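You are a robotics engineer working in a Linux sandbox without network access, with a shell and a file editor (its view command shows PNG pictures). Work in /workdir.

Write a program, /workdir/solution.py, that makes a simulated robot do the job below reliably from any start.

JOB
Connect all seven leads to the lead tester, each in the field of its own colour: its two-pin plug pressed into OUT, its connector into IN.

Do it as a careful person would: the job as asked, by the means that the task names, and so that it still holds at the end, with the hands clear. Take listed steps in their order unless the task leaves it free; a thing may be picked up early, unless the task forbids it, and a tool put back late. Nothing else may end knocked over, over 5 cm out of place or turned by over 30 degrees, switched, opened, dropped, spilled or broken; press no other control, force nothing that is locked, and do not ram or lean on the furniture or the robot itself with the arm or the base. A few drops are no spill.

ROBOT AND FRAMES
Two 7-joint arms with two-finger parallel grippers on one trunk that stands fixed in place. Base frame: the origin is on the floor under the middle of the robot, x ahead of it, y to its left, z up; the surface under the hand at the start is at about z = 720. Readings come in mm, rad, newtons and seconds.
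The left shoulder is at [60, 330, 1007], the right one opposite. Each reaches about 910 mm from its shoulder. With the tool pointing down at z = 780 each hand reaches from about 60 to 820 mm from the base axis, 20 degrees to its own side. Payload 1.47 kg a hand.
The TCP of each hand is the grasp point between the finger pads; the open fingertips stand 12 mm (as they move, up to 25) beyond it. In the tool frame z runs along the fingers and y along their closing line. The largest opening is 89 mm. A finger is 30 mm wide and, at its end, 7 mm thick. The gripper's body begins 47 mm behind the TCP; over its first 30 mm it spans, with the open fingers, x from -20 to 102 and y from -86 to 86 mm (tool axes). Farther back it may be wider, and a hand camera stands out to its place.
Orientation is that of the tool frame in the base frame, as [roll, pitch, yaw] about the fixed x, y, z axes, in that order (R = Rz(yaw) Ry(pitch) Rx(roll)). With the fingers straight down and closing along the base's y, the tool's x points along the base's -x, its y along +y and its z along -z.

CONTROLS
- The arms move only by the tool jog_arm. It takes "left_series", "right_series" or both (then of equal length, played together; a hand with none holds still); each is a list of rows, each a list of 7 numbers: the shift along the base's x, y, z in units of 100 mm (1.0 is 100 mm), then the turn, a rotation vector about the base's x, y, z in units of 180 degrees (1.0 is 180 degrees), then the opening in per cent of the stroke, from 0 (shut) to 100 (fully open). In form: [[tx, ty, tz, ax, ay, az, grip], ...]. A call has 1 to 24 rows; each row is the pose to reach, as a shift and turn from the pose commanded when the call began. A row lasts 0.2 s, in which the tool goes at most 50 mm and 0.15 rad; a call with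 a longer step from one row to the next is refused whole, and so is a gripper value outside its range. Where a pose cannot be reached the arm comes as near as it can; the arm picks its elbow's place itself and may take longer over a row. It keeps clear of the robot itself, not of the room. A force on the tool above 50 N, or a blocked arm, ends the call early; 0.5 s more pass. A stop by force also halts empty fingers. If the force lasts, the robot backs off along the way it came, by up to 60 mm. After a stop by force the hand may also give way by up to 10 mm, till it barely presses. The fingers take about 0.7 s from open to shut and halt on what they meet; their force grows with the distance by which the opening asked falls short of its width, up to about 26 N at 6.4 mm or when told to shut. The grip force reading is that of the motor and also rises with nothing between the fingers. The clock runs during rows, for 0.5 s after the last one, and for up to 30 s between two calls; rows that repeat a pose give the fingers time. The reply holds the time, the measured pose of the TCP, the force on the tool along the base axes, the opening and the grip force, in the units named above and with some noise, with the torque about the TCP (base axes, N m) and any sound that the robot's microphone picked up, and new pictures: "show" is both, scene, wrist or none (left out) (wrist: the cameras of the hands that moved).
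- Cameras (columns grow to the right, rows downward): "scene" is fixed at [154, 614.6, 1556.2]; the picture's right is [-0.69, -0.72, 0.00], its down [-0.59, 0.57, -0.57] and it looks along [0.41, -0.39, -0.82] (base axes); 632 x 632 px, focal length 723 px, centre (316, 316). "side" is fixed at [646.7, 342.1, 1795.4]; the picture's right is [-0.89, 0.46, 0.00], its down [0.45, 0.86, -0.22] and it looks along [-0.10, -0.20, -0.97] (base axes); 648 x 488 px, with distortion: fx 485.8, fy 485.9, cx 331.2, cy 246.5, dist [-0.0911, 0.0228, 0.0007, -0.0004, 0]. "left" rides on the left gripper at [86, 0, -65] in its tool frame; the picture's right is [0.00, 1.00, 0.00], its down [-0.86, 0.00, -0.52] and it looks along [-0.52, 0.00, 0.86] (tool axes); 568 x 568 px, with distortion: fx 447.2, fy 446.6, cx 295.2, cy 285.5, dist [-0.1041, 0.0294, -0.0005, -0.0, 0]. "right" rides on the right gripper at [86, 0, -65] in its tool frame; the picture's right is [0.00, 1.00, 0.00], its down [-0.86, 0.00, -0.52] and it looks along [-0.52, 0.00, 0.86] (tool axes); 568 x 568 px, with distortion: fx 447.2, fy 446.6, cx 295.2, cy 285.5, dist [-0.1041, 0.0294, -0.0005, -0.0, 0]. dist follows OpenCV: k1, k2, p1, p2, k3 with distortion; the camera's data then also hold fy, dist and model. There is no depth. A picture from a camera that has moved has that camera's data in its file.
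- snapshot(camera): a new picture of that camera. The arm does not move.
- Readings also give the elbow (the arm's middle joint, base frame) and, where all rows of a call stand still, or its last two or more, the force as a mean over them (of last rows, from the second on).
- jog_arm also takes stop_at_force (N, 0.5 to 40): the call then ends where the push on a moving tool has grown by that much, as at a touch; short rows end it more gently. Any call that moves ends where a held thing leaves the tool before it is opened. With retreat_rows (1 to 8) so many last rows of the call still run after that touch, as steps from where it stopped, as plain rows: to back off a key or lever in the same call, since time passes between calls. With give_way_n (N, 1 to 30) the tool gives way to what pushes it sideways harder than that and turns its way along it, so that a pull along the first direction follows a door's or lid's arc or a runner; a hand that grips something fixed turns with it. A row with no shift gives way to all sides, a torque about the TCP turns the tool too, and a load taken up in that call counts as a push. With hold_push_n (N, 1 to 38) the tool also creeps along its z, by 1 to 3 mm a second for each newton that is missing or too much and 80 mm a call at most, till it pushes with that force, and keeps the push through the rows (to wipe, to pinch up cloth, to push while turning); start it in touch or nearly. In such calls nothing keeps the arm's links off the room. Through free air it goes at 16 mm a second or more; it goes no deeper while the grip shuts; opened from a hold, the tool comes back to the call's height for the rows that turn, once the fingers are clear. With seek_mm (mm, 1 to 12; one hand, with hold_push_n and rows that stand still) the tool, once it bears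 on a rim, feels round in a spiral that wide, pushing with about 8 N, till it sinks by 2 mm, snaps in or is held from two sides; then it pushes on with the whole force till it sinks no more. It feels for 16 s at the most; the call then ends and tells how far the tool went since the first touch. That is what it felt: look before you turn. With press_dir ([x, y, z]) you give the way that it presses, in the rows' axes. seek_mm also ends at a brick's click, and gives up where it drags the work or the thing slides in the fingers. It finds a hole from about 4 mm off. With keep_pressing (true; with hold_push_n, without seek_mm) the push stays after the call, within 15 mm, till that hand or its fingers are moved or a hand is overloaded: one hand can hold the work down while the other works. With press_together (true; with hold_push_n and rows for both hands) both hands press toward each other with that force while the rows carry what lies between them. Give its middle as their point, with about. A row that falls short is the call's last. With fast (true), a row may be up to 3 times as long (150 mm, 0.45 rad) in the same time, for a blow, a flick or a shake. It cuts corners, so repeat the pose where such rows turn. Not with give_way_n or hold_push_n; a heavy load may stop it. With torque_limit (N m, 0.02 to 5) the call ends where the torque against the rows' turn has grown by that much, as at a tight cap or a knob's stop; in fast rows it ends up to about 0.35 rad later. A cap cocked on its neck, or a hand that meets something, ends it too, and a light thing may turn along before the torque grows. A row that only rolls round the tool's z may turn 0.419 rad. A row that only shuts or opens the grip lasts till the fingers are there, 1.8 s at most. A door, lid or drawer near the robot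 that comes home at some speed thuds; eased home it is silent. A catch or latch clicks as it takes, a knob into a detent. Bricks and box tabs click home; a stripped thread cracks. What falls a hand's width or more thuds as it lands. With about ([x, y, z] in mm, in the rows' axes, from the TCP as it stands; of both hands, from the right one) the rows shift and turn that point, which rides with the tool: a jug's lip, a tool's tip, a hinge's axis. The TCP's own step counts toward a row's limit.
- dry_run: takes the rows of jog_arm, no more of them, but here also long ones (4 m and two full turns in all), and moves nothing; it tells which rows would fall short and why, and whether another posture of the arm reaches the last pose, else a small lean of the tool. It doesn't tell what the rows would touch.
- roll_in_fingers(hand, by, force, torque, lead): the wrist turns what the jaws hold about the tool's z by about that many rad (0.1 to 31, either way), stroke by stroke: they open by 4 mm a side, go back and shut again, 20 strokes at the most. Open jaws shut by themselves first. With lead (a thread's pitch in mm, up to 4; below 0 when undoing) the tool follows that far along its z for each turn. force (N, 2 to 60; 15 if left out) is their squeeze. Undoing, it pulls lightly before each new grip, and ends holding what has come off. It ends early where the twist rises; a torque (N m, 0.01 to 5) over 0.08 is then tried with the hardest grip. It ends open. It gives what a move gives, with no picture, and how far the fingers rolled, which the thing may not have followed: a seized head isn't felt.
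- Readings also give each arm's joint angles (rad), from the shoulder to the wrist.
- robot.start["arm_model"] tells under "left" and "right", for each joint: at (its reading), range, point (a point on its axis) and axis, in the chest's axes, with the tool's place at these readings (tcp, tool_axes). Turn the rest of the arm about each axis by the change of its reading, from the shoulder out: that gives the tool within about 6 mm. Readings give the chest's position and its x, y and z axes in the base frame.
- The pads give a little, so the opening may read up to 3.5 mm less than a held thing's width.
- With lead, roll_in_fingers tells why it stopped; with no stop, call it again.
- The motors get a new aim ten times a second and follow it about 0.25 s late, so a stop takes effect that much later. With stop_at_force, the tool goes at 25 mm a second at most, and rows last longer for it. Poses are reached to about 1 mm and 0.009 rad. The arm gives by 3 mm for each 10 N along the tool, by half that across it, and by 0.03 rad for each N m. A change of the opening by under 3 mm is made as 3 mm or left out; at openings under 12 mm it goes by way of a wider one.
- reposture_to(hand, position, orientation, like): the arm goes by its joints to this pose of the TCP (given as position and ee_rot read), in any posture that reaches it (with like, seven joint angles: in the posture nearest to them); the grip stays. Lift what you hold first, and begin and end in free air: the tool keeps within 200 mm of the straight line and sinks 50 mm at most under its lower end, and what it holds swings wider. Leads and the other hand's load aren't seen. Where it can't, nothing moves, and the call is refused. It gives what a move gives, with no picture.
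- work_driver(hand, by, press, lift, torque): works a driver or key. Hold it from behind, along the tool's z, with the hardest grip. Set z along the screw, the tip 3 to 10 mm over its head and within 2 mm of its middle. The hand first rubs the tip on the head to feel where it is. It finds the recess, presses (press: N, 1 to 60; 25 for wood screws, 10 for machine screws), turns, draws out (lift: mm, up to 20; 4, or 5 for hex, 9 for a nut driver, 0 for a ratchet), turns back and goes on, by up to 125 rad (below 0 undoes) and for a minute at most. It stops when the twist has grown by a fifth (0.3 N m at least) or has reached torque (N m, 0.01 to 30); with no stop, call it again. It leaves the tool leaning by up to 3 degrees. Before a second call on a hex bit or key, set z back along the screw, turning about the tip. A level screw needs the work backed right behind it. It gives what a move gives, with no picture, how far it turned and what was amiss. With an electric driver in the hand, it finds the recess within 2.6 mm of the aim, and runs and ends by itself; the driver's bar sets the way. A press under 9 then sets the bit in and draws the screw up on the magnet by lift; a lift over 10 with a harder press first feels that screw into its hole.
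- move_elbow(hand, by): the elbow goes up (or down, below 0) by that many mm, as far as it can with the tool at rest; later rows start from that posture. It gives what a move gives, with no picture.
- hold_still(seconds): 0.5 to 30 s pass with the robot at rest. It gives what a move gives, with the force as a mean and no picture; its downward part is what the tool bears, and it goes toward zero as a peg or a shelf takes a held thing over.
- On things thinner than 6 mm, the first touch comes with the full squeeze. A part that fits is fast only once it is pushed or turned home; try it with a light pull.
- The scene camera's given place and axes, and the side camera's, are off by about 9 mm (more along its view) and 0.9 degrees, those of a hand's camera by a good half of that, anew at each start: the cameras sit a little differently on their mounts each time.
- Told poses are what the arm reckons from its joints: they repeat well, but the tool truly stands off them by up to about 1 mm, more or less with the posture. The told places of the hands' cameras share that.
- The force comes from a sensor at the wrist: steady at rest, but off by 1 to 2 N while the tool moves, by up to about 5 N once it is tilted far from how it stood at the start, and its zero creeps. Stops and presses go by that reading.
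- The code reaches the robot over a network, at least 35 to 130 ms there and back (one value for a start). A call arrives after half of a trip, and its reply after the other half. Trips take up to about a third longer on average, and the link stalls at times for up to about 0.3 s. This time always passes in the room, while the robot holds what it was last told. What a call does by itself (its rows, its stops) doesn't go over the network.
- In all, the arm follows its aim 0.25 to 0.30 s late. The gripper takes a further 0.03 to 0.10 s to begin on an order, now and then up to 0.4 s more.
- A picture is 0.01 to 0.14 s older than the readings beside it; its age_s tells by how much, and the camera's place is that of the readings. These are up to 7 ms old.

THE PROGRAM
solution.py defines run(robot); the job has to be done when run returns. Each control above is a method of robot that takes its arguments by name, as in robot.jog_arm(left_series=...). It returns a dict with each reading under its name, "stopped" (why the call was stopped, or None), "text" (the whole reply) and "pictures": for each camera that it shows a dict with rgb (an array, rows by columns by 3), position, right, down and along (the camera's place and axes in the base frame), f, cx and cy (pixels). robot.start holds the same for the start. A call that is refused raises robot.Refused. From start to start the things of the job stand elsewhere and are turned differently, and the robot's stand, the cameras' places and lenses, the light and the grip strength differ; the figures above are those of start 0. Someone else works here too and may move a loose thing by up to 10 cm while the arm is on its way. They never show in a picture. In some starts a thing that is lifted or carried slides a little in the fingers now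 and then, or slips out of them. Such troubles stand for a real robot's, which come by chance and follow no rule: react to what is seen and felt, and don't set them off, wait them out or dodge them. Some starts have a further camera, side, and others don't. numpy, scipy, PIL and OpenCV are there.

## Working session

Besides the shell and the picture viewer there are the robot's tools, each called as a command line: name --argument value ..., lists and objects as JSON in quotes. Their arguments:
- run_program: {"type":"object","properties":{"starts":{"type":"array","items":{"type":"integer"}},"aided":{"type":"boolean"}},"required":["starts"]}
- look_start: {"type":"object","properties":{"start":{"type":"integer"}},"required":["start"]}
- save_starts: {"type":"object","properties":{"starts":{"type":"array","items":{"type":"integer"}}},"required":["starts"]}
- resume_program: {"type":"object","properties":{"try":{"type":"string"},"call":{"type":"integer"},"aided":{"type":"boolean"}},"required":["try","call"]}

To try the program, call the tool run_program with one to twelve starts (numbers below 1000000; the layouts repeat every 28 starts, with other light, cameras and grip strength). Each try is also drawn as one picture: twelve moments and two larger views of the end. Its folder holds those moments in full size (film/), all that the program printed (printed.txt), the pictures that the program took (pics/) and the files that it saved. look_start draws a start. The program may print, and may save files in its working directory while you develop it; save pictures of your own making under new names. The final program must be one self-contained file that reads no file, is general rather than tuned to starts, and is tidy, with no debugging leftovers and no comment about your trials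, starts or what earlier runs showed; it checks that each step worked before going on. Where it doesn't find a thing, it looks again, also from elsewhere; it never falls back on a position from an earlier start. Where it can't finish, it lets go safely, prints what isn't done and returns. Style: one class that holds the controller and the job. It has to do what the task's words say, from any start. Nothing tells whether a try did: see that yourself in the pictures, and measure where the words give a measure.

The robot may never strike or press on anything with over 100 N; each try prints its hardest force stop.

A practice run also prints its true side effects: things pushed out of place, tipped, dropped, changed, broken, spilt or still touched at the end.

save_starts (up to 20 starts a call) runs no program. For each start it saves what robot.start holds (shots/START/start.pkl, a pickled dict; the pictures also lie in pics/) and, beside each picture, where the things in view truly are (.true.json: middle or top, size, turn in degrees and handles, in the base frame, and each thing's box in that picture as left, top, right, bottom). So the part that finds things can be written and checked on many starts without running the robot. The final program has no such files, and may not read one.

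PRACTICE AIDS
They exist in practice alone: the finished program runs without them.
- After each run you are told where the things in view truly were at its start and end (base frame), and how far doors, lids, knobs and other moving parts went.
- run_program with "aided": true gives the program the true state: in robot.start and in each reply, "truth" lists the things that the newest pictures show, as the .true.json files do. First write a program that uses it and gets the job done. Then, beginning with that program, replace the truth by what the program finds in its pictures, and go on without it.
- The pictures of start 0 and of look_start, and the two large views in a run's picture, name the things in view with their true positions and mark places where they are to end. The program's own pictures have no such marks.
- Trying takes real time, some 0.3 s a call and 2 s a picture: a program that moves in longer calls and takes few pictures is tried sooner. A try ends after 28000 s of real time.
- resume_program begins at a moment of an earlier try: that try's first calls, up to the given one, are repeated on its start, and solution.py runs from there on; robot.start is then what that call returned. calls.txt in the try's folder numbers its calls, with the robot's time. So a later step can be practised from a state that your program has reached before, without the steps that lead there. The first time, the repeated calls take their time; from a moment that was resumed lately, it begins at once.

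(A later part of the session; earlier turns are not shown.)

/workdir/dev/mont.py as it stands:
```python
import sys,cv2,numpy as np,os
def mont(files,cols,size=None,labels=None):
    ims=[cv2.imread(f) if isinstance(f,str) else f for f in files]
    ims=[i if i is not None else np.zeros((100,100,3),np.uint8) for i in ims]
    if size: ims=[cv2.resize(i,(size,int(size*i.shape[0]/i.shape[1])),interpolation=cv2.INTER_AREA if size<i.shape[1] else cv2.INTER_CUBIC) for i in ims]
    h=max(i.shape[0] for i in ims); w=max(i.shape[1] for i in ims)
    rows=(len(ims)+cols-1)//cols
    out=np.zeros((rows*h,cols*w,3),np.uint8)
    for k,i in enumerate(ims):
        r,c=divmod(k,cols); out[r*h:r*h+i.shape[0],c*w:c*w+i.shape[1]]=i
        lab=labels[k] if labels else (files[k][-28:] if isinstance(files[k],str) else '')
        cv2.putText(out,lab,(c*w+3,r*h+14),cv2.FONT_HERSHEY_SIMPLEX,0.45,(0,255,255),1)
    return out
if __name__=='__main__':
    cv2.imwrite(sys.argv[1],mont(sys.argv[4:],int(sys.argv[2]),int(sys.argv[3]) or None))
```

```bash
cd /workdir; cat src/h_job.py | head -470
```

```text
# ---------------------------------------------------------------- the job
# One hand lifts a lead by an end and the other takes the end that hangs down. The plug goes in, then the connector.
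# The fields are done from right to left, and each cord's slack is left on the side that is done.

class Setback(Exception):
    """A step didn't work."""


class LeadJob:
    def __init__(self, robot):
        self.robot, self.now = robot, robot.start
        self.chains = {hand: arm_chain(robot.start, hand) for hand in HANDS}
        self.openings = {hand: OPEN for hand in HANDS}
        self.mounts = {hand: np.eye(4) for hand in HANDS}
        self.whites = {}
        self.tester, self.tester_known = None, False
        self.room = walls(560)
        self.loose = {}
        self.guesses = {}
        self.recent = {}
        self.held = {}
        self.failed_picks = []
        self.laid = []
        self.seated = set()

    # ------------------------------------------------------------ controls

    def tool(self, hand):
        return pose(self.now[hand + '_position'], Rotation.from_euler('xyz', self.now[hand + '_ee_rot']).as_matrix())

    def joints(self, hand):
        return np.array(self.now[hand + '_joint angles'])

    def gap(self, hand):
        return self.now[hand + '_finger_gap']

    def drive(self, hands, stages, step=45.0, swing=0.14, rest=0, **options):
        """Takes tools along straight lines through stages of targets; returns why they were stopped, or None."""
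        path = joint_steps([self.tool(hand) for hand in hands], stages, step, swing)
        path += path[-1:] * rest
        for first in range(0, len(path), 22):
            series = {}
            for hand, goals in zip(hands, zip(*path[first:first + 22])):
                start = self.tool(hand)
                series[hand + '_series'] = np.array([[*(goal - start)[:3, 3] / 100, *turn_vector(goal @ inverse(start)) / np.pi,
                                                      100 * self.openings[hand] / OPEN] for goal in goals]).tolist()
            self.now = self.robot.jog_arm(**series, **options)
            if self.now['stopped']:
                return self.now['stopped']
        return None

    def move(self, hand, *targets, opening=None, **options):
        if opening is not None:
            self.openings[hand] = opening
        return self.drive([hand], [[target] for target in targets or [self.tool(hand)]], **options)

    def go(self, hand, *targets, **options):
        stopped = self.move(hand, *targets, **options)
        if stopped:
            raise Setback(stopped)

    def reposture(self, hand, goal, joints):
        try:
            self.now = self.robot.reposture_to(hand=hand, position=goal[:3, 3].tolist(), like=joints.tolist(),
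                                               orientation=Rotation.from_matrix(goal[:3, :3]).as_euler('xyz').tolist())
        except self.robot.Refused:
            return False
        return not self.now['stopped']

    def picture(self, hand):
        return self.robot.snapshot(camera=hand)['pictures'][hand]

    def look(self, hand):
        view = make_view(self.picture(hand), hand, self.tool(hand), self.gap(hand), self.mounts[hand])
        return classify(view, self.tester, self.whites[hand]) if self.whites else view

    # ------------------------------------------------------------ getting about

    def parked(self, hand):
        return arm_at(self.chains[hand], PARKED)[0]

    def solids(self, hand, without=None, joints=None):
        """Blocks round all that this hand may not touch. Unless its joints are given, an empty other arm is parked."""
        blocks = list(self.room)
        if hand:
            mate = other(hand)
            if joints is None:
                joints = self.joints(mate) if mate in self.held else PARKED
            blocks += arm_blocks(self.chains[mate], joints, 28 if mate in self.held else OPEN)
        if self.tester is not None:
            blocks.append(block(self.tester, TESTER_NEAR - 3, TESTER_FAR + 3, -TESTER_END - 3, TESTER_END + 3, -TESTER_HEIGHT, 0))
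        blocks += [part_block(end[1], part) for end, part in self.loose.items() if end != without]
        return blocks + [part_block(end[1], upright(self.tester, *end, SEATED[end[1]])) for end in self.seated if end != without]

    def surroundings(self, hand):
        blocks = self.solids(hand, joints=self.joints(other(hand)))
        return eased(blocks, arm_balls(self.chains[hand], self.joints(hand), self.gap(hand)))

    def cords(self):
        """Blocks round the room that cords may take up."""
        blocks = [block(np.eye(4), 180, 1500, -1500, 1500, 0, TABLE + 70)]
        for colour in {colour for colour, _ in self.seated}:
            blocks.append(block(self.tester @ pose(socket_place(colour, 'plug')), -110, 70, -90, 70, 0, 150))
        for hand in self.held:
            blocks.append(block(self.tool(hand), -80, -10, -60, 60, 0, 350))
        return blocks

    def ways(self, hand, goal, legs):
        """Ways of the empty hand to a pose from which the legs can be run.

        Each is (targets, posture): the posture, if any, is taken by the joints at the second target."""
        chain, gap, solids = self.chains[hand], self.openings[hand], self.solids(hand)
        near, wide = packed(solids), packed(solids + self.cords())
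        up, over = raised(chain, self.tool(hand), gap), raised(chain, goal, gap)
        for way in ([([goal], gap, wide)], [([up], gap, near), ([over], gap, wide), ([goal], gap, near)]):
            joints = rehearse(chain, self.joints(hand), way)
            if joints is not None and abs(joints[2]) < 0.7 and rehearse(chain, joints, legs) is not None:
                yield [targets[0] for targets, _, _ in way], None
        for swivel in SWIVELS:
            posture = posture_near(chain, swivel, over)
            if posture is not None and rehearse(chain, posture, [([over, goal], gap, near)] + legs) is not None:
                yield [up, over, goal], posture

    def visit(self, hand, goal, legs=()):
        """Brings the empty hand to a pose from which the legs can be run; False where there is no way."""
        for targets, posture in self.ways(hand, goal, list(legs)):
            self.park(other(hand))
            if posture is not None:
                self.rise(hand)
                if not self.reposture(hand, targets[1], posture):
                    self.park(hand)
                    if not self.reposture(hand, targets[1], posture):
                        continue
            self.go(hand, *(targets if posture is None else [goal]))
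            return True
        return False

    def glide(self, hand, postures):
        """Takes an arm by its joints through postures that lie close together."""
        for posture in postures:
            if not self.reposture(hand, arm_at(self.chains[hand], posture)[0], posture):
                raise Setback('the arm cannot change its posture')

    def run_any(self, hand, routes, step=45.0, swing=0.14, beyond=(), **options):
        """Runs the first of some routes that the arm can follow without touching anything; False if there is none.

        The arm must be able to go on through the poses beyond. If need be, it takes another posture on the first leg."""
        chain, gap, solids, routes = self.chains[hand], self.gap(hand), self.surroundings(hand), list(routes)
        for seed, route in itertools.product([None] + SWIVELS + LEANING, routes):
            found = passage(chain, self.joints(hand), seed, [(steps(route[0], [*route, *beyond], step, swing), gap, solids)])
            if found:
                self.glide(hand, found[0])
                self.go(hand, *route, step=step, swing=swing, **options)
                return True
        return False

    def run_together(self, stages):
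        """Moves both hands through stages, each a target for each hand, if the arms can."""
        stages = [[stage[hand] for hand in HANDS] for stage in stages]
        if not rehearse_together([self.chains[hand] for hand in HANDS], [self.joints(hand) for hand in HANDS],
                                 stages, self.solids(None)):
            return False
        stopped = self.drive(HANDS, stages, *GENTLE, stop_at_force=12)
        if stopped:
            raise Setback(stopped)
        return True

    def rise(self, hand):
        up = raised(self.chains[hand], self.tool(hand), self.openings[hand])
        if distance(up, self.tool(hand))[0] > 8:
            self.go(hand, up)

    def straighten(self, hand):
        """Raises the elbow over the line from the shoulder to the wrist; the tool keeps its pose."""
        legs = [([self.tool(hand)], self.gap(hand), self.surroundings(hand))]
        found = passage(self.chains[hand], self.joints(hand), SWIVELS[0], legs)
        if found and len(found[0]) > 1:
            self.glide(hand, found[0])

    def is_out(self, hand):
        return distance(self.parked(hand), self.tool(hand))[0] > 15

    def park(self, hand):
        if self.is_out(hand) and hand not in self.held:
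            self.rise(hand)
            if not self.reposture(hand, self.parked(hand), PARKED):
                self.go(hand, self.parked(hand))

    def handy(self, place):
        """The hand to look at a place with: the one that is out already, if it is not too far."""
        return min(HANDS, key=lambda hand: np.linalg.norm(place - self.chains[hand]['points'][0]) - 150 * self.is_out(hand))

    def view_of(self, hand, place, direction, reach):
        """A view of a place along a direction, or None where the hand can't take one."""
        heading = yaw_of(self.tool(hand))
        for change in np.radians((0, 35, -35, 70, -70, 110, -110, 180)):
            goal = looking_at(place, unit(np.array(direction, float)), reach, heading + change)
            if any(posture is None for _, posture in itertools.islice(self.ways(hand, goal, []), 1)):
                self.visit(hand, goal)
                return self.look(hand)
        goal = looking_at(place, unit(np.array(direction, float)), reach, np.pi + SIDE[hand] * 0.7)
        return self.look(hand) if self.visit(hand, goal) else None

    # ------------------------------------------------------------ taking stock

    def survey(self):
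        views = []
        for hand in HANDS:
            for x, y, lean in ((380, 300, 0), (520, 290, -0.17), (520, 60, -0.17), (370, 60, 0)):
                place = (x, SIDE[hand] * y + (40 if y < 100 else 0), 1060)
                if self.visit(hand, pose(place, facing(np.pi + SIDE[hand] * 0.44, lean))):
                    views.append(self.look(hand))
        return views

    def take_stock(self):
        views = self.survey()
        self.tester, match = find_tester(views)
        if match < 0.3:
            raise Setback('the tester is not in sight')
        close = []
        for hand in HANDS[::-1]:
            place = apply(self.tester, (-28, SIDE[hand] * 70, 0))
            for heading, lean, reach in ((10, 0, 260), (10, -35, 200), (60, 25, 200), (100, 50, 190)):
                axes = facing(np.pi + SIDE[hand] * np.radians(heading), np.radians(lean))
                if self.visit(hand, pose(place - axes @ (CAMERA + reach * np.array([-0.34, 0, 0.94])), axes)):
                    close.append(self.look(hand))
        for reach in (14.0, 5.0):
            tracks = [(view, track_tester(view, self.tester, reach)) for view in views + close]
            self.tester, self.mounts = calibrate([(view, *track[1:]) for view, track in tracks if track], self.tester)
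            for view in views + close:
                mounted(view, self.mounts[view['hand']])
        self.whites = {hand: np.median([white for view in views + close if view['hand'] == hand
                                        for white in panel_white(view, self.tester)], axis=0) for hand in HANDS}
        views = [classify(view, self.tester, self.whites[view['hand']]) for view in views]
        for colour in FIELDS:
            self.find_lead(views, colour)
        _, left, things = map_table(views, self.tester, self.loose.values())
        self.room = walls(left) + things
        self.tester_known = True

    def find_lead(self, views, colour):
        """Notes where the ends of a lead lie flat on the table."""
        plane = grid(240, 980, -520, 680, 4).reshape(-1, 3) + Z * (TABLE + 8)
        known = []
        for end in self.free_ends(colour):
            sights = [sight(view, colour, known) for view in views]
            fits = [fit_part(sights, end[1], place, 'lying') for place in lumps(sights, plane, 4)]
            best = max(fits, key=lambda fit: fit['likeness'], default=None)
            self.loose.pop(end, None)
            if best and best['likeness'] > 0.3:
                self.loose[end], self.guesses[colour] = best['pose'], best['pose'][:3, 3]
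                known.append((end[1], best['pose']))

    # ------------------------------------------------------------ finding a lead

    def free_ends(self, colour):
        return [(colour, kind) for kind in PIECES if (colour, kind) not in self.seated]

    def held_part(self, hand):
        return self.tool(hand) @ inverse(self.held[hand]['grip'])

    def sights(self, views, colour, known=(), hanging=False):
        """What views show of a lead's plastic, less the ends that are known, seated or held."""
        alike = [colour, *(() if hanging else KIN[colour])]
        known = [*known, *((end[1], upright(self.tester, *end, SEATED[end[1]])) for end in self.seated if end[0] in alike),
                 *((hold['end'][1], self.held_part(hand)) for hand, hold in self.held.items())]
        absent = [name for name in FIELDS if hanging or not self.free_ends(name)]
        return [sight(view, colour, known, absent) for view in views if view]

    def look_closely(self, colour, place):
        """Looks from two sides for a lead's ends at a place, and notes those that are there; they are no fixed things."""
        hand = self.handy(place)
        views = [self.view_of(hand, place, self.tester[:3, :3] @ (0.25, side * 0.45, -1), 280)
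                 for side in (SIDE[hand], -SIDE[hand])]
        known, ends = [], self.free_ends(colour)
        while ends:
            fits = best_fits(self.sights(views, colour, known), [kind for _, kind in ends], box_points(90, 90, -40, 40, 4) + place, 3)
            if not fits or fits[0]['likeness'] < 0.35:
                break
            end = colour, fits[0]['kind']
            self.loose[end], self.recent[end] = fits[0]['pose'], views
            self.room = [solid for solid in self.room if distance(solid[0], self.loose[end])[0] > 45]
            known.append((end[1], fits[0]['pose']))
            ends.remove(end)

    def locate(self, colour):
        """Looks for a lead's free ends: where it was last, then all over the table."""
        guess, axes = self.guesses.get(colour, apply(self.tester, -180 * X)), self.tester[:3, :3]
        hand, ends = self.handy(guess), self.free_ends(colour)
        self.loose = {end: part for end, part in self.loose.items() if end not in ends}
        for everywhere in (False, True):
            if everywhere:
                views, room = self.survey(), box_points(370, 600, 8, 120, 7) + (610, 80, TABLE)
            else:
                views = [self.view_of(hand, guess + axes @ (0, side * 70, 0), axes @ (0.2, -side * 0.1, -1), 400)
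                         for side in (-SIDE[hand], SIDE[hand])]
                room = box_points(260, 320, 8, 90, 6) + np.append(guess[:2], TABLE)
            visited = []
            for fit in best_fits(self.sights(views, colour), [kind for _, kind in ends], room, 4):
                place = fit['pose'][:3, 3]
                if not all(end in self.loose for end in ends) and all(np.linalg.norm(place - seen) > 60 for seen in visited):
                    self.look_closely(colour, place)
                    visited.append(place)
            if any(end in self.loose for end in ends):
                return

    # ------------------------------------------------------------ planning how to take an end up

    def can_seat(self, hand, end, grip):
        return stretch(self.chains[hand], upright(self.tester, *end, SEATED[end[1]]) @ grip) < 638

    def air_holds(self, hand, end):
        """The holds from which a hand can seat an end that it takes where that stands or hangs; the best first."""
        kind = end[1]
        grips = [slanted_grip(np.radians(slant), FINGER_FRONT[kind], -LYING[kind] - 6, WIDTH[kind]) for slant in AIR_SLANTS[kind]]
        return [{'hand': hand, 'end': end, 'grip': grip, 'width': WIDTH[kind], 'seating': self.can_seat(hand, end, grip)}
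                for grip in [grip for grip in grips if self.can_seat(hand, end, grip)] or grips]

    def role_cost(self, hand, end):
        """How ill it suits that this hand has this end, and the other hand the other end."""
        plug_hand = hand if end[1] == 'plug' else other(hand)
        return (40 * (not self.air_holds(plug_hand, (end[0], 'plug'))[0]['seating'])
                + 20 * (not self.air_holds(other(plug_hand), (end[0], 'connector'))[0]['seating'])
                + 14 * (plug_hand == 'right' and end[0] != FIELDS[-1]))

    def laying_cost(self, end):
        """How ill it suits to lay a lead out by this end and take it anew; the more often, the worse."""
        return self.role_cost(self.best_hand(end), end) + 9 + 4 * sum(colour == end[0] for colour, _ in self.laid)

    def keeping_cost(self, hold):
        return self.role_cost(hold['hand'], hold['end']) + 20 * (not hold['seating'])

    def may_keep(self, hold):
        """Is it better to go on from this hold than to lay the lead out?"""
        return mate_of(hold['end']) in self.seated or self.keeping_cost(hold) <= min(self.laying_cost(hold['end']), 54)

    def best_hand(self, end):
        return min(HANDS, key=lambda hand: self.role_cost(hand, end))

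    def picks(self, end, manner):
        """Ways to take a loose end: for 'seating' it, or just for lifting it by its 'body' or its 'cord'."""
        kind, part, solids, found = end[1], self.loose[end], packed(self.solids(None, end)), []
        grips, rolls, skews, bite = {'seating': (SEATING_GRIPS[kind], (0,), (0,), 12), 'cord': (LIFTING_GRIPS, (0,), (0,), 11),
                                     'body': (LIFTING_GRIPS, (0, 8, -8, 15, -15), (0, 15, -15), 4)}[manner]
        for (rank, (slant, round_part, spin)), roll, skew, face in itertools.product(enumerate(grips), rolls, skews, (0, 180)):
            width, half = (2 * LYING[kind], WIDTH[kind] / 2) if round_part else (WIDTH[kind], LYING[kind])
            width, front = (CORD_WIDTH, -31) if manner == 'cord' else (width, FINGER_FRONT[kind] + max(20 - abs(slant), 0) / 4)
            askew = rolled(spun(rolled(part, face + round_part), skew), roll)
            for depth in np.arange(-half - 3, half - bite - width / 2 * np.sin(np.radians(abs(roll))), 1.0):
                grip = spun(slanted_grip(np.radians(slant), front, depth, width), spin)
                pick, grip = askew @ grip, rolled(np.eye(4), round_part) @ grip
                hands = [hand for hand in HANDS if stretch(self.chains[hand], pick) < 642
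                         and (manner != 'seating' or self.can_seat(hand, end, grip))]
                if pick[2, 2] > -0.45 or not hands:
                    break
                if room_for_fingers(pick, width, solids) > 0.9:
                    cost = 0.4 * rank + abs(roll) / 6 + abs(skew) / 6 + (depth + half) / 2 + 5 * (manner == 'cord')
                    cost += 8 * sum(is_near(pick, failed, 15, 0.5) for failed in self.failed_picks)
                    found += [{'hand': hand, 'end': end, 'pick': pick, 'width': width, 'grip': grip, 'seating': manner == 'seating',
                               'cost': cost + stretch(self.chains[hand], pick) / 300} for hand in hands]
                    break
        return sorted(found, key=lambda plan: plan['cost'])

    def in_front(self, y, height):
        """The place at some y and height in the free strip between the robot and the tester."""
        along = apply(inverse(self.tester), (450, y, 0))[1]
        return np.array([np.clip(apply(self.tester, (-185, along, 0))[0], 340, 430), y, TABLE + height])

    def hanging_place(self, holder, height=130):
        return self.in_front(SIDE[holder] * 60, height)

    def abreast(self, hand, caught):
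        """Where a hand goes first with an end that it has caught at a pose."""
        return pose(caught[:3, 3] + (0, SIDE[hand] * 70, 70), facing(INWARD[hand]))

    def hanging_routes(self, hand, start, last):
        """Routes that lift a lead by one end till it hangs free, and bring it round the seated leads to a last pose."""
        x, y, _ = apply(inverse(self.tester), start[:3, 3])
        places, taken = [start[:3, 3]], [socket_place(*end)[1] for end in self.seated]
        if taken and x > -150:
            beside = min(min(y, min(taken) - 150), max(y, max(taken) + 110), key=lambda beside: abs(beside - y))
            places = apply(self.tester, [(x, beside, 0), (-170, beside, 0)])
        places = [in_reach(self.chains[hand], pose(np.append(place[:2], HANGING), DOWN))[:3, 3] for place in [*places, last[:3, 3]]]
        return [[shifted(start, 50 * Z)] + turning_route(places, yaw_of(start), change) + [last]
                for change in both_ways(yaw_of(start), yaw_of(last))]

    def offering(self, hold):
        """The tool pose at which the other end of a held lead hangs at the hanging place."""
        hand = hold['hand']
        return pose(self.hanging_place(hand) + (55, 0, 310), facing(INWARD[hand] * is_backward(hold['grip'])))

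    def offering_routes(self, hold, start):
        return self.hanging_routes(hold['hand'], start, self.offering(hold))

    def free_rows(self, rows, offsets):
        """Some values of y in front of the tester, sorted by how free the table is at offsets from them."""
        taken = [apply(part, -back * X) for part in self.loose.values() for back in (0, 60, 120, 170)] + [1000 * X]
        return sorted(rows, key=lambda y: -min(90, *(
            np.linalg.norm(taken - self.in_front(y + offset, 0), axis=1).min() for offset in offsets)))

    def laying_poses(self, hold, rows, side):
        """Tool poses that hold an end just over the table in front of the tester, its tip turned from one side."""
        grip = hold['grip']
        for level, y, away in itertools.product((1, 0), rows, (1.57, 2.2, 3.0)):
            backward = is_backward(grip)
            axes = facing(yaw_of(self.tester) - side * away + np.pi * backward, level * np.arcsin(grip[0, 2]) * (1 - 2 * backward))
            yield pose(self.in_front(y, overhang(axes, hold) + 22), axes)

    def laying_routes(self, hold, start):
        """Routes that bring a held end just over the table, turned so that it is easily taken again."""
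        hand, end = hold['hand'], hold['end']
        side, rows = SIDE[self.best_hand(end)], [SIDE[hand] * 110, 0]
        if mate_of(end) in self.seated:
            side = SIDE[min(HANDS, key=lambda hand: (not self.air_holds(hand, end)[0]['seating'], hand == 'left'))]
            rows = apply(self.tester, socket_place(*end) - 130 * X)[1] + np.array([0, -50, 50])
        else:
            rows = self.free_rows((20, 80, -40, 140, -100), side * np.array([-30, 60, 150, 240]))[:3]
            for down in self.laying_poses(hold, rows, side):
                last = in_reach(self.chains[hand], pose(self.in_front(down[1, 3] + side * 230, 420), facing(yaw_of(down))))
                half = shifted(between(last, down, 0.6), 70 * Z)
                yield from (route + [half, down] for route in self.hanging_routes(hand, start, last))
        for down in self.laying_poses(hold, rows, side):
            yield [shifted(start, Z * max(TABLE + 130 - start[2, 3], 0)), shifted(down, 90 * Z), down]

    def completed(self, plan, routes):
        """The plan with one of the routes to follow the pick, if the arm can run it."""
        hand, width, over = plan['hand'], plan['width'], way_in(plan['pick'], 70)
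        solids = packed(self.solids(hand, plan['end']))
        approach = ([plan['pick']], width + 14, solids)
        for route in routes if any(self.ways(hand, over, [approach])) else ():
            legs = [approach, (route, width, solids)]
            if any(self.ways(hand, over, legs)):
                return dict(plan, route=route, legs=legs)
        return None

    def plan_lifting(self, colour):
        """A plan that offers a lead to the other hand, or else lays it out where that can be done; or None.

        A cord keeps a kink by the end that it has hung from, so that end is the one to take again."""
        def cost(plan):
            kink = mate_of(plan['end']) in self.laid and plan['end'] not in self.laid
            return plan['cost'] + min(self.keeping_cost(plan), self.laying_cost(plan['end'])) + 12 * kink

        plans = [plan for end in self.free_ends(colour) if end in self.loose
                 for manner in ('seating', 'body', 'cord') for plan in self.picks(end, manner)[:40]]
        for plan in sorted(plans, key=cost):
            routes = self.offering_routes if self.may_keep(plan) else self.laying_routes
            whole = self.completed(plan, itertools.islice(routes(plan, plan['pick']), 12))
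            if whole:
                return whole
        return None

    def plan_seating(self, end):
        """A plan that takes a loose connector to its socket, where its plug is seated; or None."""
        for plan in self.picks(end, 'seating') if end in self.loose and end[1] == 'connector' else ():
            over = upright(self.tester, *end, TIP[end[1]] + 110) @ plan['grip']
            routes = [[shifted(plan['pick'], 70 * Z), shifted(over, self.tester[:3, :3] @ (-60, y, 0))] for y in (-150, -70, 0)]
            whole = plan['cost'] < 12 and self.completed(plan, routes)
            if whole:
                return whole
        return None

    def plan(self, colour):
        ends = self.free_ends(colour)
        return self.plan_lifting(colour) if len(ends) == 2 else self.plan_seating(ends[0])

    # ------------------------------------------------------------ taking up and putting down
```

```bash
cd /workdir; cat src/h_job.py | tail -n +471
```

```text
    def aim(self, plan):
        """Looks at an end once more from over it; returns the pose for gripping it."""
        hand, end = plan['hand'], plan['end']
        self.visit(hand, way_in(plan['pick'], 70), plan['legs'])
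        before = self.loose.pop(end)
        self.guesses[end[0]] = before[:3, 3]
        earlier, view = self.recent.pop(end, []), self.look(hand)
        sights = self.sights([view] + earlier, end[0])
        fit = fit_anyhow(sights, end[1], before[:3, 3]) if earlier else fit_part(sights, end[1], before[:3, 3], 'lying')
        part = min(fit['pose'], rolled(fit['pose'], 180), key=lambda part: distance(part, before)[1])
        least = 0.1 if is_near(part, before, 4, 0.12) else 0.35
        if min(fit['likeness'], likeness(sights_of(sights[:1], part[:3, 3]), end[1], part) + 0.15) < least:
            self.loose.pop(mate_of(end), None)
            raise Setback('it is not where it was')
        pick = part @ inverse(before) @ plan['pick']
        pick = shifted(pick, Z * max(TABLE + 1 - lowest(hand_at(pick, plan['width'])), 0))
        if not is_near(part, before, 8, 0.35) or room_for_fingers(pick, plan['width'], packed(self.solids(None))) < -0.5:
            self.loose.pop(mate_of(end), None)
            self.look_closely(end[0], part[:3, 3])
            raise Setback('it does not lie as it seemed to')
        return pick

    def shut(self, hold):
        """Shuts the fingers; returns by how much they stay wider than the end that they should hold."""
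        self.go(hold['hand'], opening=0)
        return self.gap(hold['hand']) - hold['width']

    def grip(self, hold):
        error = self.shut(hold)
        if not -2 < error < 8:
            raise Setback('the fingers have not got it')
        self.held[hold['hand']] = dict(hold, seating=hold['seating'] and error < 1.5)

    def take(self, plan):
        """Takes a loose end and carries it along the plan's route."""
        hand, pick = plan['hand'], self.aim(plan)
        self.loose.pop(mate_of(plan['end']), None)
        self.failed_picks.append(pick)
        self.go(hand, way_in(pick, 25), opening=plan['width'] + 14, step=15)
        self.go(hand, pick, stop_at_force=8)
        self.grip(plan)
        self.failed_picks.pop()
        self.go(hand, *plan['route'], step=30)
        if not self.may_keep(plan):
            self.set_down(hand)

    def pull_out(self, end):
        """Takes a seated end out again, to start its lead afresh."""
        for hand in sorted(HANDS, key=lambda hand: self.role_cost(hand, end)):
            hold = self.air_holds(hand, end)[0]
            home, solids = upright(self.tester, *end, SEATED[end[1]]) @ hold['grip'], packed(self.room)
            for route in self.offering_routes(hold, home):
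                if self.visit(hand, home @ pose(-110 * Z), [([home] + route, hold['width'] + 14, solids)]):
                    self.loose.pop(mate_of(end), None)
                    self.go(hand, home @ pose(-70 * Z), opening=hold['width'] + 12, step=15)
                    self.go(hand, home, stop_at_force=12)
                    self.grip(hold)
                    self.seated.discard(end)
                    self.go(hand, route[0], step=5)
                    return self.go(hand, *route[1:], step=30)
        raise Setback('the hands cannot get at it')

    def withdraw(self, hand):
        """Opens the fingers a little, draws them off what they held, and lifts the hand clear."""
        self.held.pop(hand, None)
        self.move(hand, opening=min(self.gap(hand) + 9, OPEN))
        self.move(hand, self.tool(hand) @ pose(-55 * Z), step=20)
        tool = self.tool(hand)
        aside = (-40, SIDE[hand] * 70 * (other(hand) in self.held), max(TABLE + 260 - tool[2, 3], 0))
        self.run_any(hand, [[pose(tool[:3, 3] + aside, facing(heading))] for heading in (yaw_of(tool), INWARD[hand])])
        self.move(hand, opening=OPEN)

    def set_down(self, hand):
        """Lowers a held end till it touches and lets go of it. Where that frees the lead, looks how it lies."""
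        self.move(hand, shifted(self.tool(hand), -30 * Z), step=10, stop_at_force=3)
        end, place = self.held[hand]['end'], self.held_part(hand)[:3, 3]
        self.guesses[end[0]] = place
        self.withdraw(hand)
        if not self.held:
            self.laid.append(end)
            self.look_closely(end[0], place)

    def put_down(self, hand):
        """Lays a held end on the table in front of the tester. A hand with the other end goes down beside it."""
        hold, mate, side = self.held[hand], other(hand), SIDE[hand]
        if mate in self.held:
            self.come_abreast()
            axes = facing(INWARD[hand])
            height = overhang(axes, hold) + 12
            if not any(self.run_together([{hand: pose(self.in_front(y, height) - 20 * X, axes),
                                           mate: pose(self.in_front(y - side * 190, 190), facing(INWARD[mate]))}])
                       for y in self.free_rows(side * np.array([110, 60, 160, 10]), (-40, 0, 40))):
                raise Setback('the hands cannot lay it down')
        else:
            self.park(mate)
            self.run_any(hand, self.laying_routes(hold, self.tool(hand)), step=30, stop_at_force=15)
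        self.set_down(hand)

    # ------------------------------------------------------------ taking an end that hangs

    def wait_till_still(self, hand):
        """Waits until nothing swings in the picture of a hand's camera."""
        for _ in range(12):
            pictures = [self.picture(hand)['rgb']]
            for seconds in (0.5, 0.7):
                self.now = self.robot.hold_still(seconds=seconds)
                pictures.append(self.picture(hand)['rgb'])
                if differ(pictures[0], pictures[-1]):
                    break
            else:
                return
            self.now = self.robot.hold_still(seconds=6)

    def views_of_hanging(self, hand, place):
        """Views of what hangs at a place, once it is still: two by this hand, and one by the hand that it hangs from."""
        views = []
        for directions in HANGING_VIEWS:
            if any(self.visit(hand, looking_at(place, unit(np.array([x, -SIDE[hand] * y, -1])), 310, np.pi + SIDE[hand] * 0.4))
                   for x, y in directions):
                if not views:
                    self.wait_till_still(other(hand))
                views.append(self.look(hand))
        return views and views + [self.look(other(hand))]

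    def see_hanging(self, hand, end, place):
        """The pose of the end that hangs from the other hand near a place, and the sights that show it."""
        holder = other(hand)
        for shift in (0 * X, (-30, -SIDE[holder] * 50, -10), (0, SIDE[holder] * 100, 0)):
            self.run_any(holder, [[shifted(self.tool(holder), shift)]] if any(shift) else [], step=12)
            views = self.views_of_hanging(hand, place)
            if views:
                self.tester, sights = followed(views, self.tester), self.sights(views, end[0], hanging=True)
                for fit in best_fits(sights, [end[1]], box_points(110, 130, -90, 100, 5) + place, 2, 'hanging'):
                    if fit['likeness'] > 0.3 and fit['pose'][2, 3] > TABLE + 35:
                        return polished(sights, end[1], fit['pose']), sights
        raise Setback('its hanging end is not in sight')

    def approaches(self, hand, end, part):
        """Holds of a hanging end that keep the hand off its cord, each with the end's pose for the face to take it by."""
        found = []
        for (rank, hold), face in itertools.product(enumerate(self.air_holds(hand, end)), (part, rolled(part, 180))):
            tool = face @ hold['grip']
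            dip = np.arcsin(-tool[2, 2])
            if 0 < dip < min(1.15, 2.23 - np.arcsin(hold['grip'][0, 2])) and tool[2, 0] < 0.2:
                found.append((rank + 10 * max(0.6 - dip, 0), hold, face))
        return [choice[1:] for choice in sorted(found, key=lambda choice: choice[0])]

    def catching(self, hand, hold, face, foreseen=None):
        """The postures by which a hand gets before a hanging end, if it can take it so and carry it off; else None."""
        chain, solids = self.chains[hand], self.solids(hand, joints=foreseen)
        wide, near = (solids + [block(pose(apply(face, -45 * X)), -half, half, -half, half, 0, 260)] for half in (30, 4))
        way = [face @ hold['grip'] @ pose(-back * Z) for back in (130, 60, 0)]
        legs = [(way[:1], OPEN, eased(wide, arm_balls(chain, self.joints(hand), OPEN))), (way, hold['width'] + 30, packed(near))]
        back = [([self.abreast(hand, way[-1])], hold['width'], packed(self.solids(None)))]
        for seed in [None] + SWIVELS + LEANING if -1.2 < SIDE[hand] * bearing(way[0]) < 0.3 else ():
            found = passage(chain, self.joints(hand), seed, legs)
            if found and any(passage(chain, found[1], seed, back) for seed in (None, SWIVELS[0])):
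                return found[0]
        return None

    def present(self, hand, end, part):
        """Moves the holding hand so that this hand can take the hanging end; returns where that will hang."""
        holder, choices = other(hand), []
        for (rank, (hold, face)), height, aside in itertools.product(enumerate(self.approaches(hand, end, part)), (130, 180), (0.2, 0.5, 0.85)):
            for angle in both_ways(bearing(face @ hold['grip']), -SIDE[hand] * aside):
                choices.append((abs(angle) + 0.4 * rank + height / 100 + 3 * aside, angle, height, hold, face))
        clear = packed(self.solids(None))
        choices.sort(key=lambda choice: choice[0])
        for errors, (_, angle, height, hold, face) in itertools.product(((-0.2, 0.2), (0,)), choices):
            place = self.hanging_place(holder, height)
            if abs(angle) > 5 or (abs(angle) < 0.25 and np.linalg.norm(place - part[:3, 3]) < 25):
                continue
            route = orbit(self.tool(holder), part[:3, 3], angle, place - part[:3, 3])
            joints = rehearse(self.chains[holder], self.joints(holder), [(route, 28, clear)])
            joints = joints if joints is None else posture_near(self.chains[holder], SWIVELS[0], route[-1])
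            faces = [pose(place, turn(Z * (angle + error)) @ face[:3, :3]) for error in errors]
            if (joints is not None and abs(joints[6]) < 2.75
                    and all(self.catching(hand, hold, face, joints) is not None for face in faces)):
                if not self.run_any(holder, [route], step=12, swing=0.1):
                    self.park(hand)
                    self.go(holder, *route, step=12, swing=0.1)
                return place
        raise Setback('its hanging end cannot be got at')

    def close_in(self, hold, part, sights):
        """Looks once more at a hanging end from close by, and grips it. Where it sits askew, the hand turns round it."""
        hand, (colour, kind) = hold['hand'], hold['end']
        self.go(hand, part @ hold['grip'] @ pose(-130 * Z))
        part = polished(sights + self.sights([self.look(hand)], colour, hanging=True), kind, part)
        self.go(hand, part @ hold['grip'] @ pose(-60 * Z), opening=hold['width'] + 30)
        self.go(hand, part @ hold['grip'], step=20)
        for skew in (16, -16):
            if not 1.5 < self.shut(hold) < 8:
                break
            self.go(hand, opening=hold['width'] + 14)
            self.run_any(hand, [[rolled(part, skew) @ hold['grip']]], swing=0.06, rest=5)
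        self.grip(hold)

    def catch(self, hand):
        """Takes the end that hangs from the other hand."""
        holder = other(hand)
        end, place = mate_of(self.held[holder]['end']), self.hanging_place(holder)
        if distance(self.tool(holder), self.offering(self.held[holder]))[0] > 30:
            self.park(hand)
            if not self.run_any(holder, self.offering_routes(self.held[holder], self.tool(holder)), step=30):
                raise Setback('the hand cannot lift it')
        for _ in range(4):
            self.straighten(holder)
            part, sights = self.see_hanging(hand, end, place)
            for hold, face in self.approaches(hand, end, part):
                postures = self.catching(hand, hold, face)
                if postures is not None:
                    self.glide(hand, postures)
                    return self.close_in(hold, face, sights)
            place = self.present(hand, end, part)
        raise Setback('its hanging end cannot be got at')

    # ------------------------------------------------------------ seating the ends

    def holder(self, kind):
        return next(hand for hand, hold in self.held.items() if hold['end'][1] == kind)

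    def over_socket(self, hand, x, y, z):
        """The tool pose that holds an end upright, its tip at a place (tester's axes) from its socket."""
        hold = self.held[hand]
        return shifted(upright(self.tester, *hold['end'], TIP[hold['end'][1]]) @ hold['grip'], self.tester[:3, :3] @ (x, y, z))

    def tip_height(self, hand):
        return (self.tool(hand) - self.over_socket(hand, 0, 0, 0))[2, 3]

    def come_abreast(self):
        """Brings both hands side by side in front of the tester, their cameras toward the robot.

        The upper hand turns first, while the cord runs down from it and cannot wind round its fingers."""
        lower, upper = sorted(HANDS, key=lambda hand: self.tool(hand)[2, 3])
        top, bottom = self.tool(upper), self.tool(lower)
        if (top - bottom)[2, 3] > 150:
            places = [bottom[:3, 3] + (x, SIDE[upper] * y, z) for x, y, z in ((45, 150, 210), (90, 150, 200), (45, 190, 180))]
            turns = both_ways(yaw_of(top), INWARD[upper])
            routes = [[tool] + orbit(tool, place, angle, 0 * Z) for place in places
                      for tool in [pose(place, top[:3, :3])] for angle in turns]
            if self.run_any(upper, routes, 25) and not self.run_any(lower, [[self.abreast(lower, bottom)]], 25):
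                self.go(lower, self.abreast(lower, bottom), step=8, swing=0.05, stop_at_force=12)
        for hand in HANDS:
            self.straighten(hand)
        if not self.run_together([{hand: pose(self.in_front(SIDE[hand] * 110, 210), facing(INWARD[hand])) for hand in HANDS}]):
            raise Setback('the hands are in each other\'s way')

    def gather(self):
        """Brings the plug before its field, and the connector to where it waits; at each new try that is closer by."""
        hand, waiting = self.holder('plug'), self.holder('connector')
        end, span = self.held[hand]['end'], self.held[hand].get('span', 1.0)
        self.held[hand]['span'] = 0.78 * span
        self.come_abreast()
        front, low, over, near, home = (self.over_socket(hand, *place) for place in
                                        ((-70, 0, 60), (-70, 0, 7), (0, 0, 45), (0, 0, 7), (0, 0, -15)))
        above = in_reach(self.chains[hand], pose(front[:3, 3] + (-10, 0, 60), facing(INWARD[hand])))
        for (x, y), (change, lean) in itertools.product(WAITING_PLACES[end[0] != FIELDS[0]:], ((0, 0), (0.6, 0), (0, -0.35))):
            wait = pose(apply(self.tester, socket_place(*end) + span * np.array([x, SIDE[waiting] * y, 160])),
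                        facing(INWARD[waiting] + SIDE[waiting] * change, lean))
            if (self.run_together([{hand: above, waiting: wait}])
                    and self.run_any(hand, [[front, low, near], [over, near]], *GENTLE, beyond=[home], stop_at_force=12)):
                return
        raise Setback('the hands cannot bring it to its field')

    def carry(self, hand, *places, **options):
        """Takes the tip of a held end through places by its socket; a hand with the other end goes along."""
        shifts = [(self.over_socket(hand, *place) - self.tool(hand))[:3, 3] for place in places]
        self.drive(list(self.held), [[shifted(self.tool(one), by) for one in self.held] for by in shifts], 15, **options)

    def line_up(self, hand):
        """Looks at the tester from over a socket; if it has been moved, the held end goes after it."""
        before, self.tester = self.tester, followed([self.look(hand)], self.tester)
        if not is_near(before, self.tester, 6, 0.04):
            self.move(hand, shifted(self.tool(hand), 55 * Z), step=15)
            self.carry(hand, (0, 0, 60), stop_at_force=10)
            self.go(hand, self.over_socket(hand, 0, 0, 60), self.over_socket(hand, 0, 0, 7), step=15, stop_at_force=10)

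    def plough(self, hand, furrow):
        """Feels on the panel how far the held end stands out, then pushes cords off the socket along places (x, y)."""
        hold = self.held[hand]
        own = socket_place(*hold['end'])[1]
        room = min(y - own - 36 for y in [own + 108, TESTER_END + 24, *(socket_place(*end)[1] for end in self.seated)] if y > own)
        self.carry(hand, (0, 0, 45), (-16, room, 45), (-16, room, 8), stop_at_force=10)
        self.move(hand, self.over_socket(hand, -16, room, -12), step=2, stop_at_force=2)
        hold['grip'] = pose(-X * min(self.tip_height(hand), 4)) @ hold['grip']
        for x, y in ((-16, room), *furrow):
            self.carry(hand, (x, min(y, room), 2), stop_at_force=6)

    def shift_grip(self, hand):
        """Takes a half seated end anew, squarely over its socket and so high that the fingers stay off the panel."""
        hold, height = self.held[hand], self.tip_height(hand)
        seated = upright(self.tester, *hold['end'], SEATED[hold['end'][1]]) @ hold['grip']
        rise = np.clip(self.tester[2, 3] + 6 - lowest(hand_at(seated, hold['width'])), 0, 10)
        self.go(hand, opening=hold['width'] + 8)
        self.go(hand, self.over_socket(hand, 3, 0, height + rise), step=4)
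        self.grip(dict(hold, grip=inverse(upright(self.tester, *hold['end'], TIP[hold['end'][1]] + height)) @ self.tool(hand)))

    def has_snapped(self):
        return 'heard: snap' in self.now['text']

    def press_in(self, hand):
        """Seats the held end that stands over its socket, and lets go of it."""
        for force, reach, furrow, regrip in TRIES:
            self.line_up(hand)
            if furrow:
                self.plough(hand, furrow)
            self.go(hand, self.over_socket(hand, 0, 0, reach + 1), step=20)
            self.move(hand, rest=1, hold_push_n=force, press_dir=[0, 0, -1], seek_mm=reach)
            if not self.has_snapped() and regrip and self.tip_height(hand) < -9:
                self.shift_grip(hand)
                self.move(hand, shifted(self.tool(hand), -32 * Z), step=1.5, stop_at_force=35)
            if self.has_snapped():
                self.seated.add(self.held[hand]['end'])
                return self.withdraw(hand)
            self.go(hand, shifted(self.tool(hand), 24 * Z), step=8)
        self.go(hand, self.over_socket(hand, -40, 0, 70))
        self.held[hand]['seating'] = False
        raise Setback('it does not go in')

    def seat_plug(self):
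        hand = self.holder('plug')
        self.gather()
        self.press_in(hand)
        self.park(hand)

    def seat_connector(self):
        hand = self.holder('connector')
        side = 50 * np.clip(apply(inverse(self.over_socket(hand, 0, 0, 0)), self.tool(hand)[:3, 3])[1] / 50, -1, 1)
        ways = [((-20, side, 65), (-30, 0, 7), (0, 0, 7)), ((0, side / 2, 65), (0, 0, 7)), ((0, 0, 65), (0, 0, 7))]
        if self.run_any(hand, [[self.over_socket(hand, *place) for place in way] for way in ways], *GENTLE,
                        beyond=[self.over_socket(hand, 0, 0, -12)]):
            self.press_in(hand)
        else:
            self.held[hand]['seating'] = False

    # ------------------------------------------------------------ the whole job

    def take_up(self, colour):
        plan = self.plan(colour)
        if not plan or not (self.may_keep(plan) or all(end in self.loose for end in self.free_ends(colour))):
            self.locate(colour)
            plan = self.plan(colour)
        ends = self.free_ends(colour)
        if plan:
            self.take(plan)
        elif len(ends) == 1:
            self.pull_out(mate_of(ends[0]))
        else:
            raise Setback('the hands cannot get at it' if any(end in self.loose for end in ends) else 'it is not in sight')

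    def advance(self, colour):
        """Does the next step for a lead."""
        self.note_slips()
        unfit = [hand for hand, hold in self.held.items() if not hold['seating']]
        if not self.held:
            self.take_up(colour)
        elif len(self.free_ends(colour)) == 1:
            self.put_down(*unfit) if unfit else self.seat_connector()
        elif len(self.held) == 1:
            (hand, hold), = self.held.items()
            self.catch(other(hand)) if self.may_keep(hold) else self.put_down(hand)
        else:
            unfit = [hand for hand in unfit if self.air_holds(hand, self.held[hand]['end'])[0]['seating']]
            self.put_down(unfit[0]) if unfit else self.seat_plug()

    def note_slips(self):
        """Forgets what has slipped from the fingers, and draws the empty hands back."""
        for hand in HANDS:
            if hand in self.held and self.gap(hand) < max(self.held[hand]['width'] - 5, 0.7):
                self.guesses[self.held.pop(hand)['end'][0]] = self.tool(hand)[:3, 3]
            if hand not in self.held and self.openings[hand] < OPEN:
                self.withdraw(hand)

    def let_go(self):
        """Puts down what the hands hold."""
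        self.note_slips()
        for hand in sorted(self.held, key=lambda hand: self.tool(hand)[2, 3]):
            if not self.attempt(self.put_down, hand) and hand in self.held:
                self.set_down(hand)

    def attempt(self, step, *arguments):
        """Runs a step; False, with the reason printed, where it meets a setback."""
        try:
            step(*arguments)
        except (Setback, self.robot.Refused) as setback:
            print(*arguments, 'setback:', setback)
            return False
        return True

    def connect(self, colour):
        """Works at a lead till it is connected. After two setbacks in a row it starts afresh, after six it gives up."""
        outcomes = []
        while self.free_ends(colour) and outcomes.count(False) < 6 and len(outcomes) < 30:
            outcomes.append(self.attempt(self.advance, colour) if self.tester_known else self.attempt(self.take_stock))
            if outcomes[-2:] == [False, False]:
                self.attempt(self.let_go)
        any(self.attempt(self.let_go) for _ in range(3))

    def inspect(self):
        """Looks over the tester; ends whose socket shows empty no longer count as seated."""
        for hand in HANDS:
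            for x in (0.35, 0.0):
                view = self.view_of(hand, apply(self.tester, (-28, SIDE[hand] * 70, 0)), self.tester[:3, :3] @ (x, 0, -1), 340)
                for index in see_openings(view, self.tester, 2.5)[0] if view else ():
                    self.seated.discard((FIELDS[index // 3], 'connector' if index % 3 == 2 else 'plug'))

    def undone(self):
        return [end for colour in FIELDS for end in self.free_ends(colour)]

    def run(self):
        for _ in range(3):
            for colour in FIELDS:
                self.connect(colour)
            if self.tester_known and self.attempt(self.inspect) and not self.undone():
                break
        for hand in HANDS:
            self.attempt(self.park, hand)
        print('Not done: ' + ', '.join(map(' '.join, self.undone())) if self.undone() else 'All seven leads are connected.')


def run(robot):
    LeadJob(robot).run()
```

```bash
cd /workdir; cat dev/sg.py; cat dev/vm.py; ls; ls tries 2>/dev/null | tail -3; cat dev/mk.sh; cat dev/full.py
```

```text
# sg.py TRY START from to  -- compact log segment
import sys,re,os
t,s,a,b=sys.argv[1],sys.argv[2],int(sys.argv[3]),int(sys.argv[4]); n=0; gap={}; out=[]; lastlook=''
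def r0(txt): return re.sub(r'(-?\d+\.\d*)',lambda m:str(round(float(m[1]))),txt)
for l in open(f'/workdir/runs/{t}_start{s}/log.txt'):
    m=re.match(r'\s+#(\d+) ',l)
    if m: n=int(m[1])
    if not a<=n<=b: continue
    l=re.sub(r" hardest press of base, trunk or arm so far: \d+ N","",l.strip()); l=re.sub(r' stops so far: \d+, the hardest at \d+ N','',l)
    if re.match(r'STATE|<(aim|advance|grip|see_hanging <)|>(grip|advance|see_hanging)|PRINT',l) or ' hold t=' in l: continue
    m=re.match(r'#(\d+) (\w+) (\w) n=(\d+) t=\S+ real=\S+ p=\[(.*?)\] F=\[(.*?)\] gap=(\S+) q=\[(.*?)\](.*)',l)
    if m:
        F=[float(x) for x in m[6].split(',')]; g=float(m[7]); h=m[3]
        x=f"{m[1]}{'' if m[2]=='jog' else m[2]}{h}({(m[5] if os.environ.get('P') else r0(m[5])).replace(' ','')})"
        if max(map(abs,F))>2.5: x+=f"F{r0(m[6]).replace(' ','')}"
        if abs(g-gap.get(h,0))>0.45 and g<85: x+=f'g{g}'
        gap[h]=g
        if os.environ.get('Q'): x+='q'+re.sub(r'(-?\d+\.\d*)',lambda m:'%.2f'%float(m[1]),m[8]).replace(' ','')
        e=m[9].strip(); e=re.sub(r'; the commanded pose.*','',e).replace('the force on the tool changed by as much as was asked','touch').replace('stopped in row','row')
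        out.append(' '+x+(' «'+e[:int(os.environ.get('E',130))]+'»' if e else ''))
    elif ' look ' in l:
        w=l.split(); tr=r0(' '.join(w[3:])).replace(', ',',').replace(' yaw ',' y').replace(' tilt ',' t').replace('plug:','P').replace('connector:','C')
        out.append(f' {w[0][1:]}LOOK{w[2][0]}'+('' if tr==lastlook else ' '+tr+';')); lastlook=tr
    else:
        l=re.sub(r'\s+',' ',l).replace('[ ','[').replace(' ]',']')
        if l.startswith('fits'): l=re.sub(r',fit\(.*','',l); l=re.sub(r"fits \d \('\w+', '(\w)\w+'\)",r'fit\1',l).replace('(fit(','(')
        out.append('\n'+l[:int(os.environ.get('W',170))])
print(''.join(out))
import sys; sys.path.insert(0,'/workdir/dev')
import pickle,glob,os,cv2,numpy as np
from mont import mont
cols,size=int(sys.argv[1]),int(sys.argv[2]); fs=[];names=[]
for a in sys.argv[3:]:
    if ':' in a: t,s=a.split(':'); d=f'/workdir/runs/{t}_start{s}'; allf=sorted(glob.glob(d+'/v*.pkl'),key=lambda f:int(os.path.basename(f)[1:].split('_')[0])); num=[int(os.path.basename(f)[1:].split('_')[0]) for f in allf]; continue
    if '-' in a: lo,hi=map(int,a.split('-')); sel=[f for f,n in zip(allf,num) if lo<=n<=hi]
    else: sel=[[f for f,n in zip(allf,num) if n<=int(a)][-1]]
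    fs+=sel; names+=[s+':'+os.path.basename(f)[1:-4] for f in sel]
def im(f):
    a=pickle.load(open(f,'rb'))['rgb']; return (255*(a/255.)**0.8).astype(np.uint8)[...,::-1].copy()
cv2.imwrite('/workdir/view/a.png',mont([im(f) for f in fs],cols,size,names))
dev
pics
runs
shots
solution.py
src
src_onehand
src_v024
src_v025
src_v027
src_v028
src_v030
start0
view
cat src/[a-m]*.py dev/xdev.py $1 > solution.py
CAP=1100
class Cap(Exception): pass
_con=LeadJob.connect
def connect(s,colour):
    todo=s.free_ends(colour); _con(s,colour)
    if todo: scene(s)
LeadJob.connect=connect
_adv=LeadJob.advance
def advance(s,colour):
    if s.robot.n>CAP: raise Cap()
    return _adv(s,colour)
LeadJob.advance=advance
def run(robot):
    j=LeadJob(Spy(robot))
    try:
        for c in FIELDS: j.connect(c)
        j.attempt(j.inspect)
        for h in HANDS: j.attempt(j.park,h)
    except Cap: scene(j); log('CAP')
    except Exception: log(traceback.format_exc())
    keep(j); log('END',j.undone())
```

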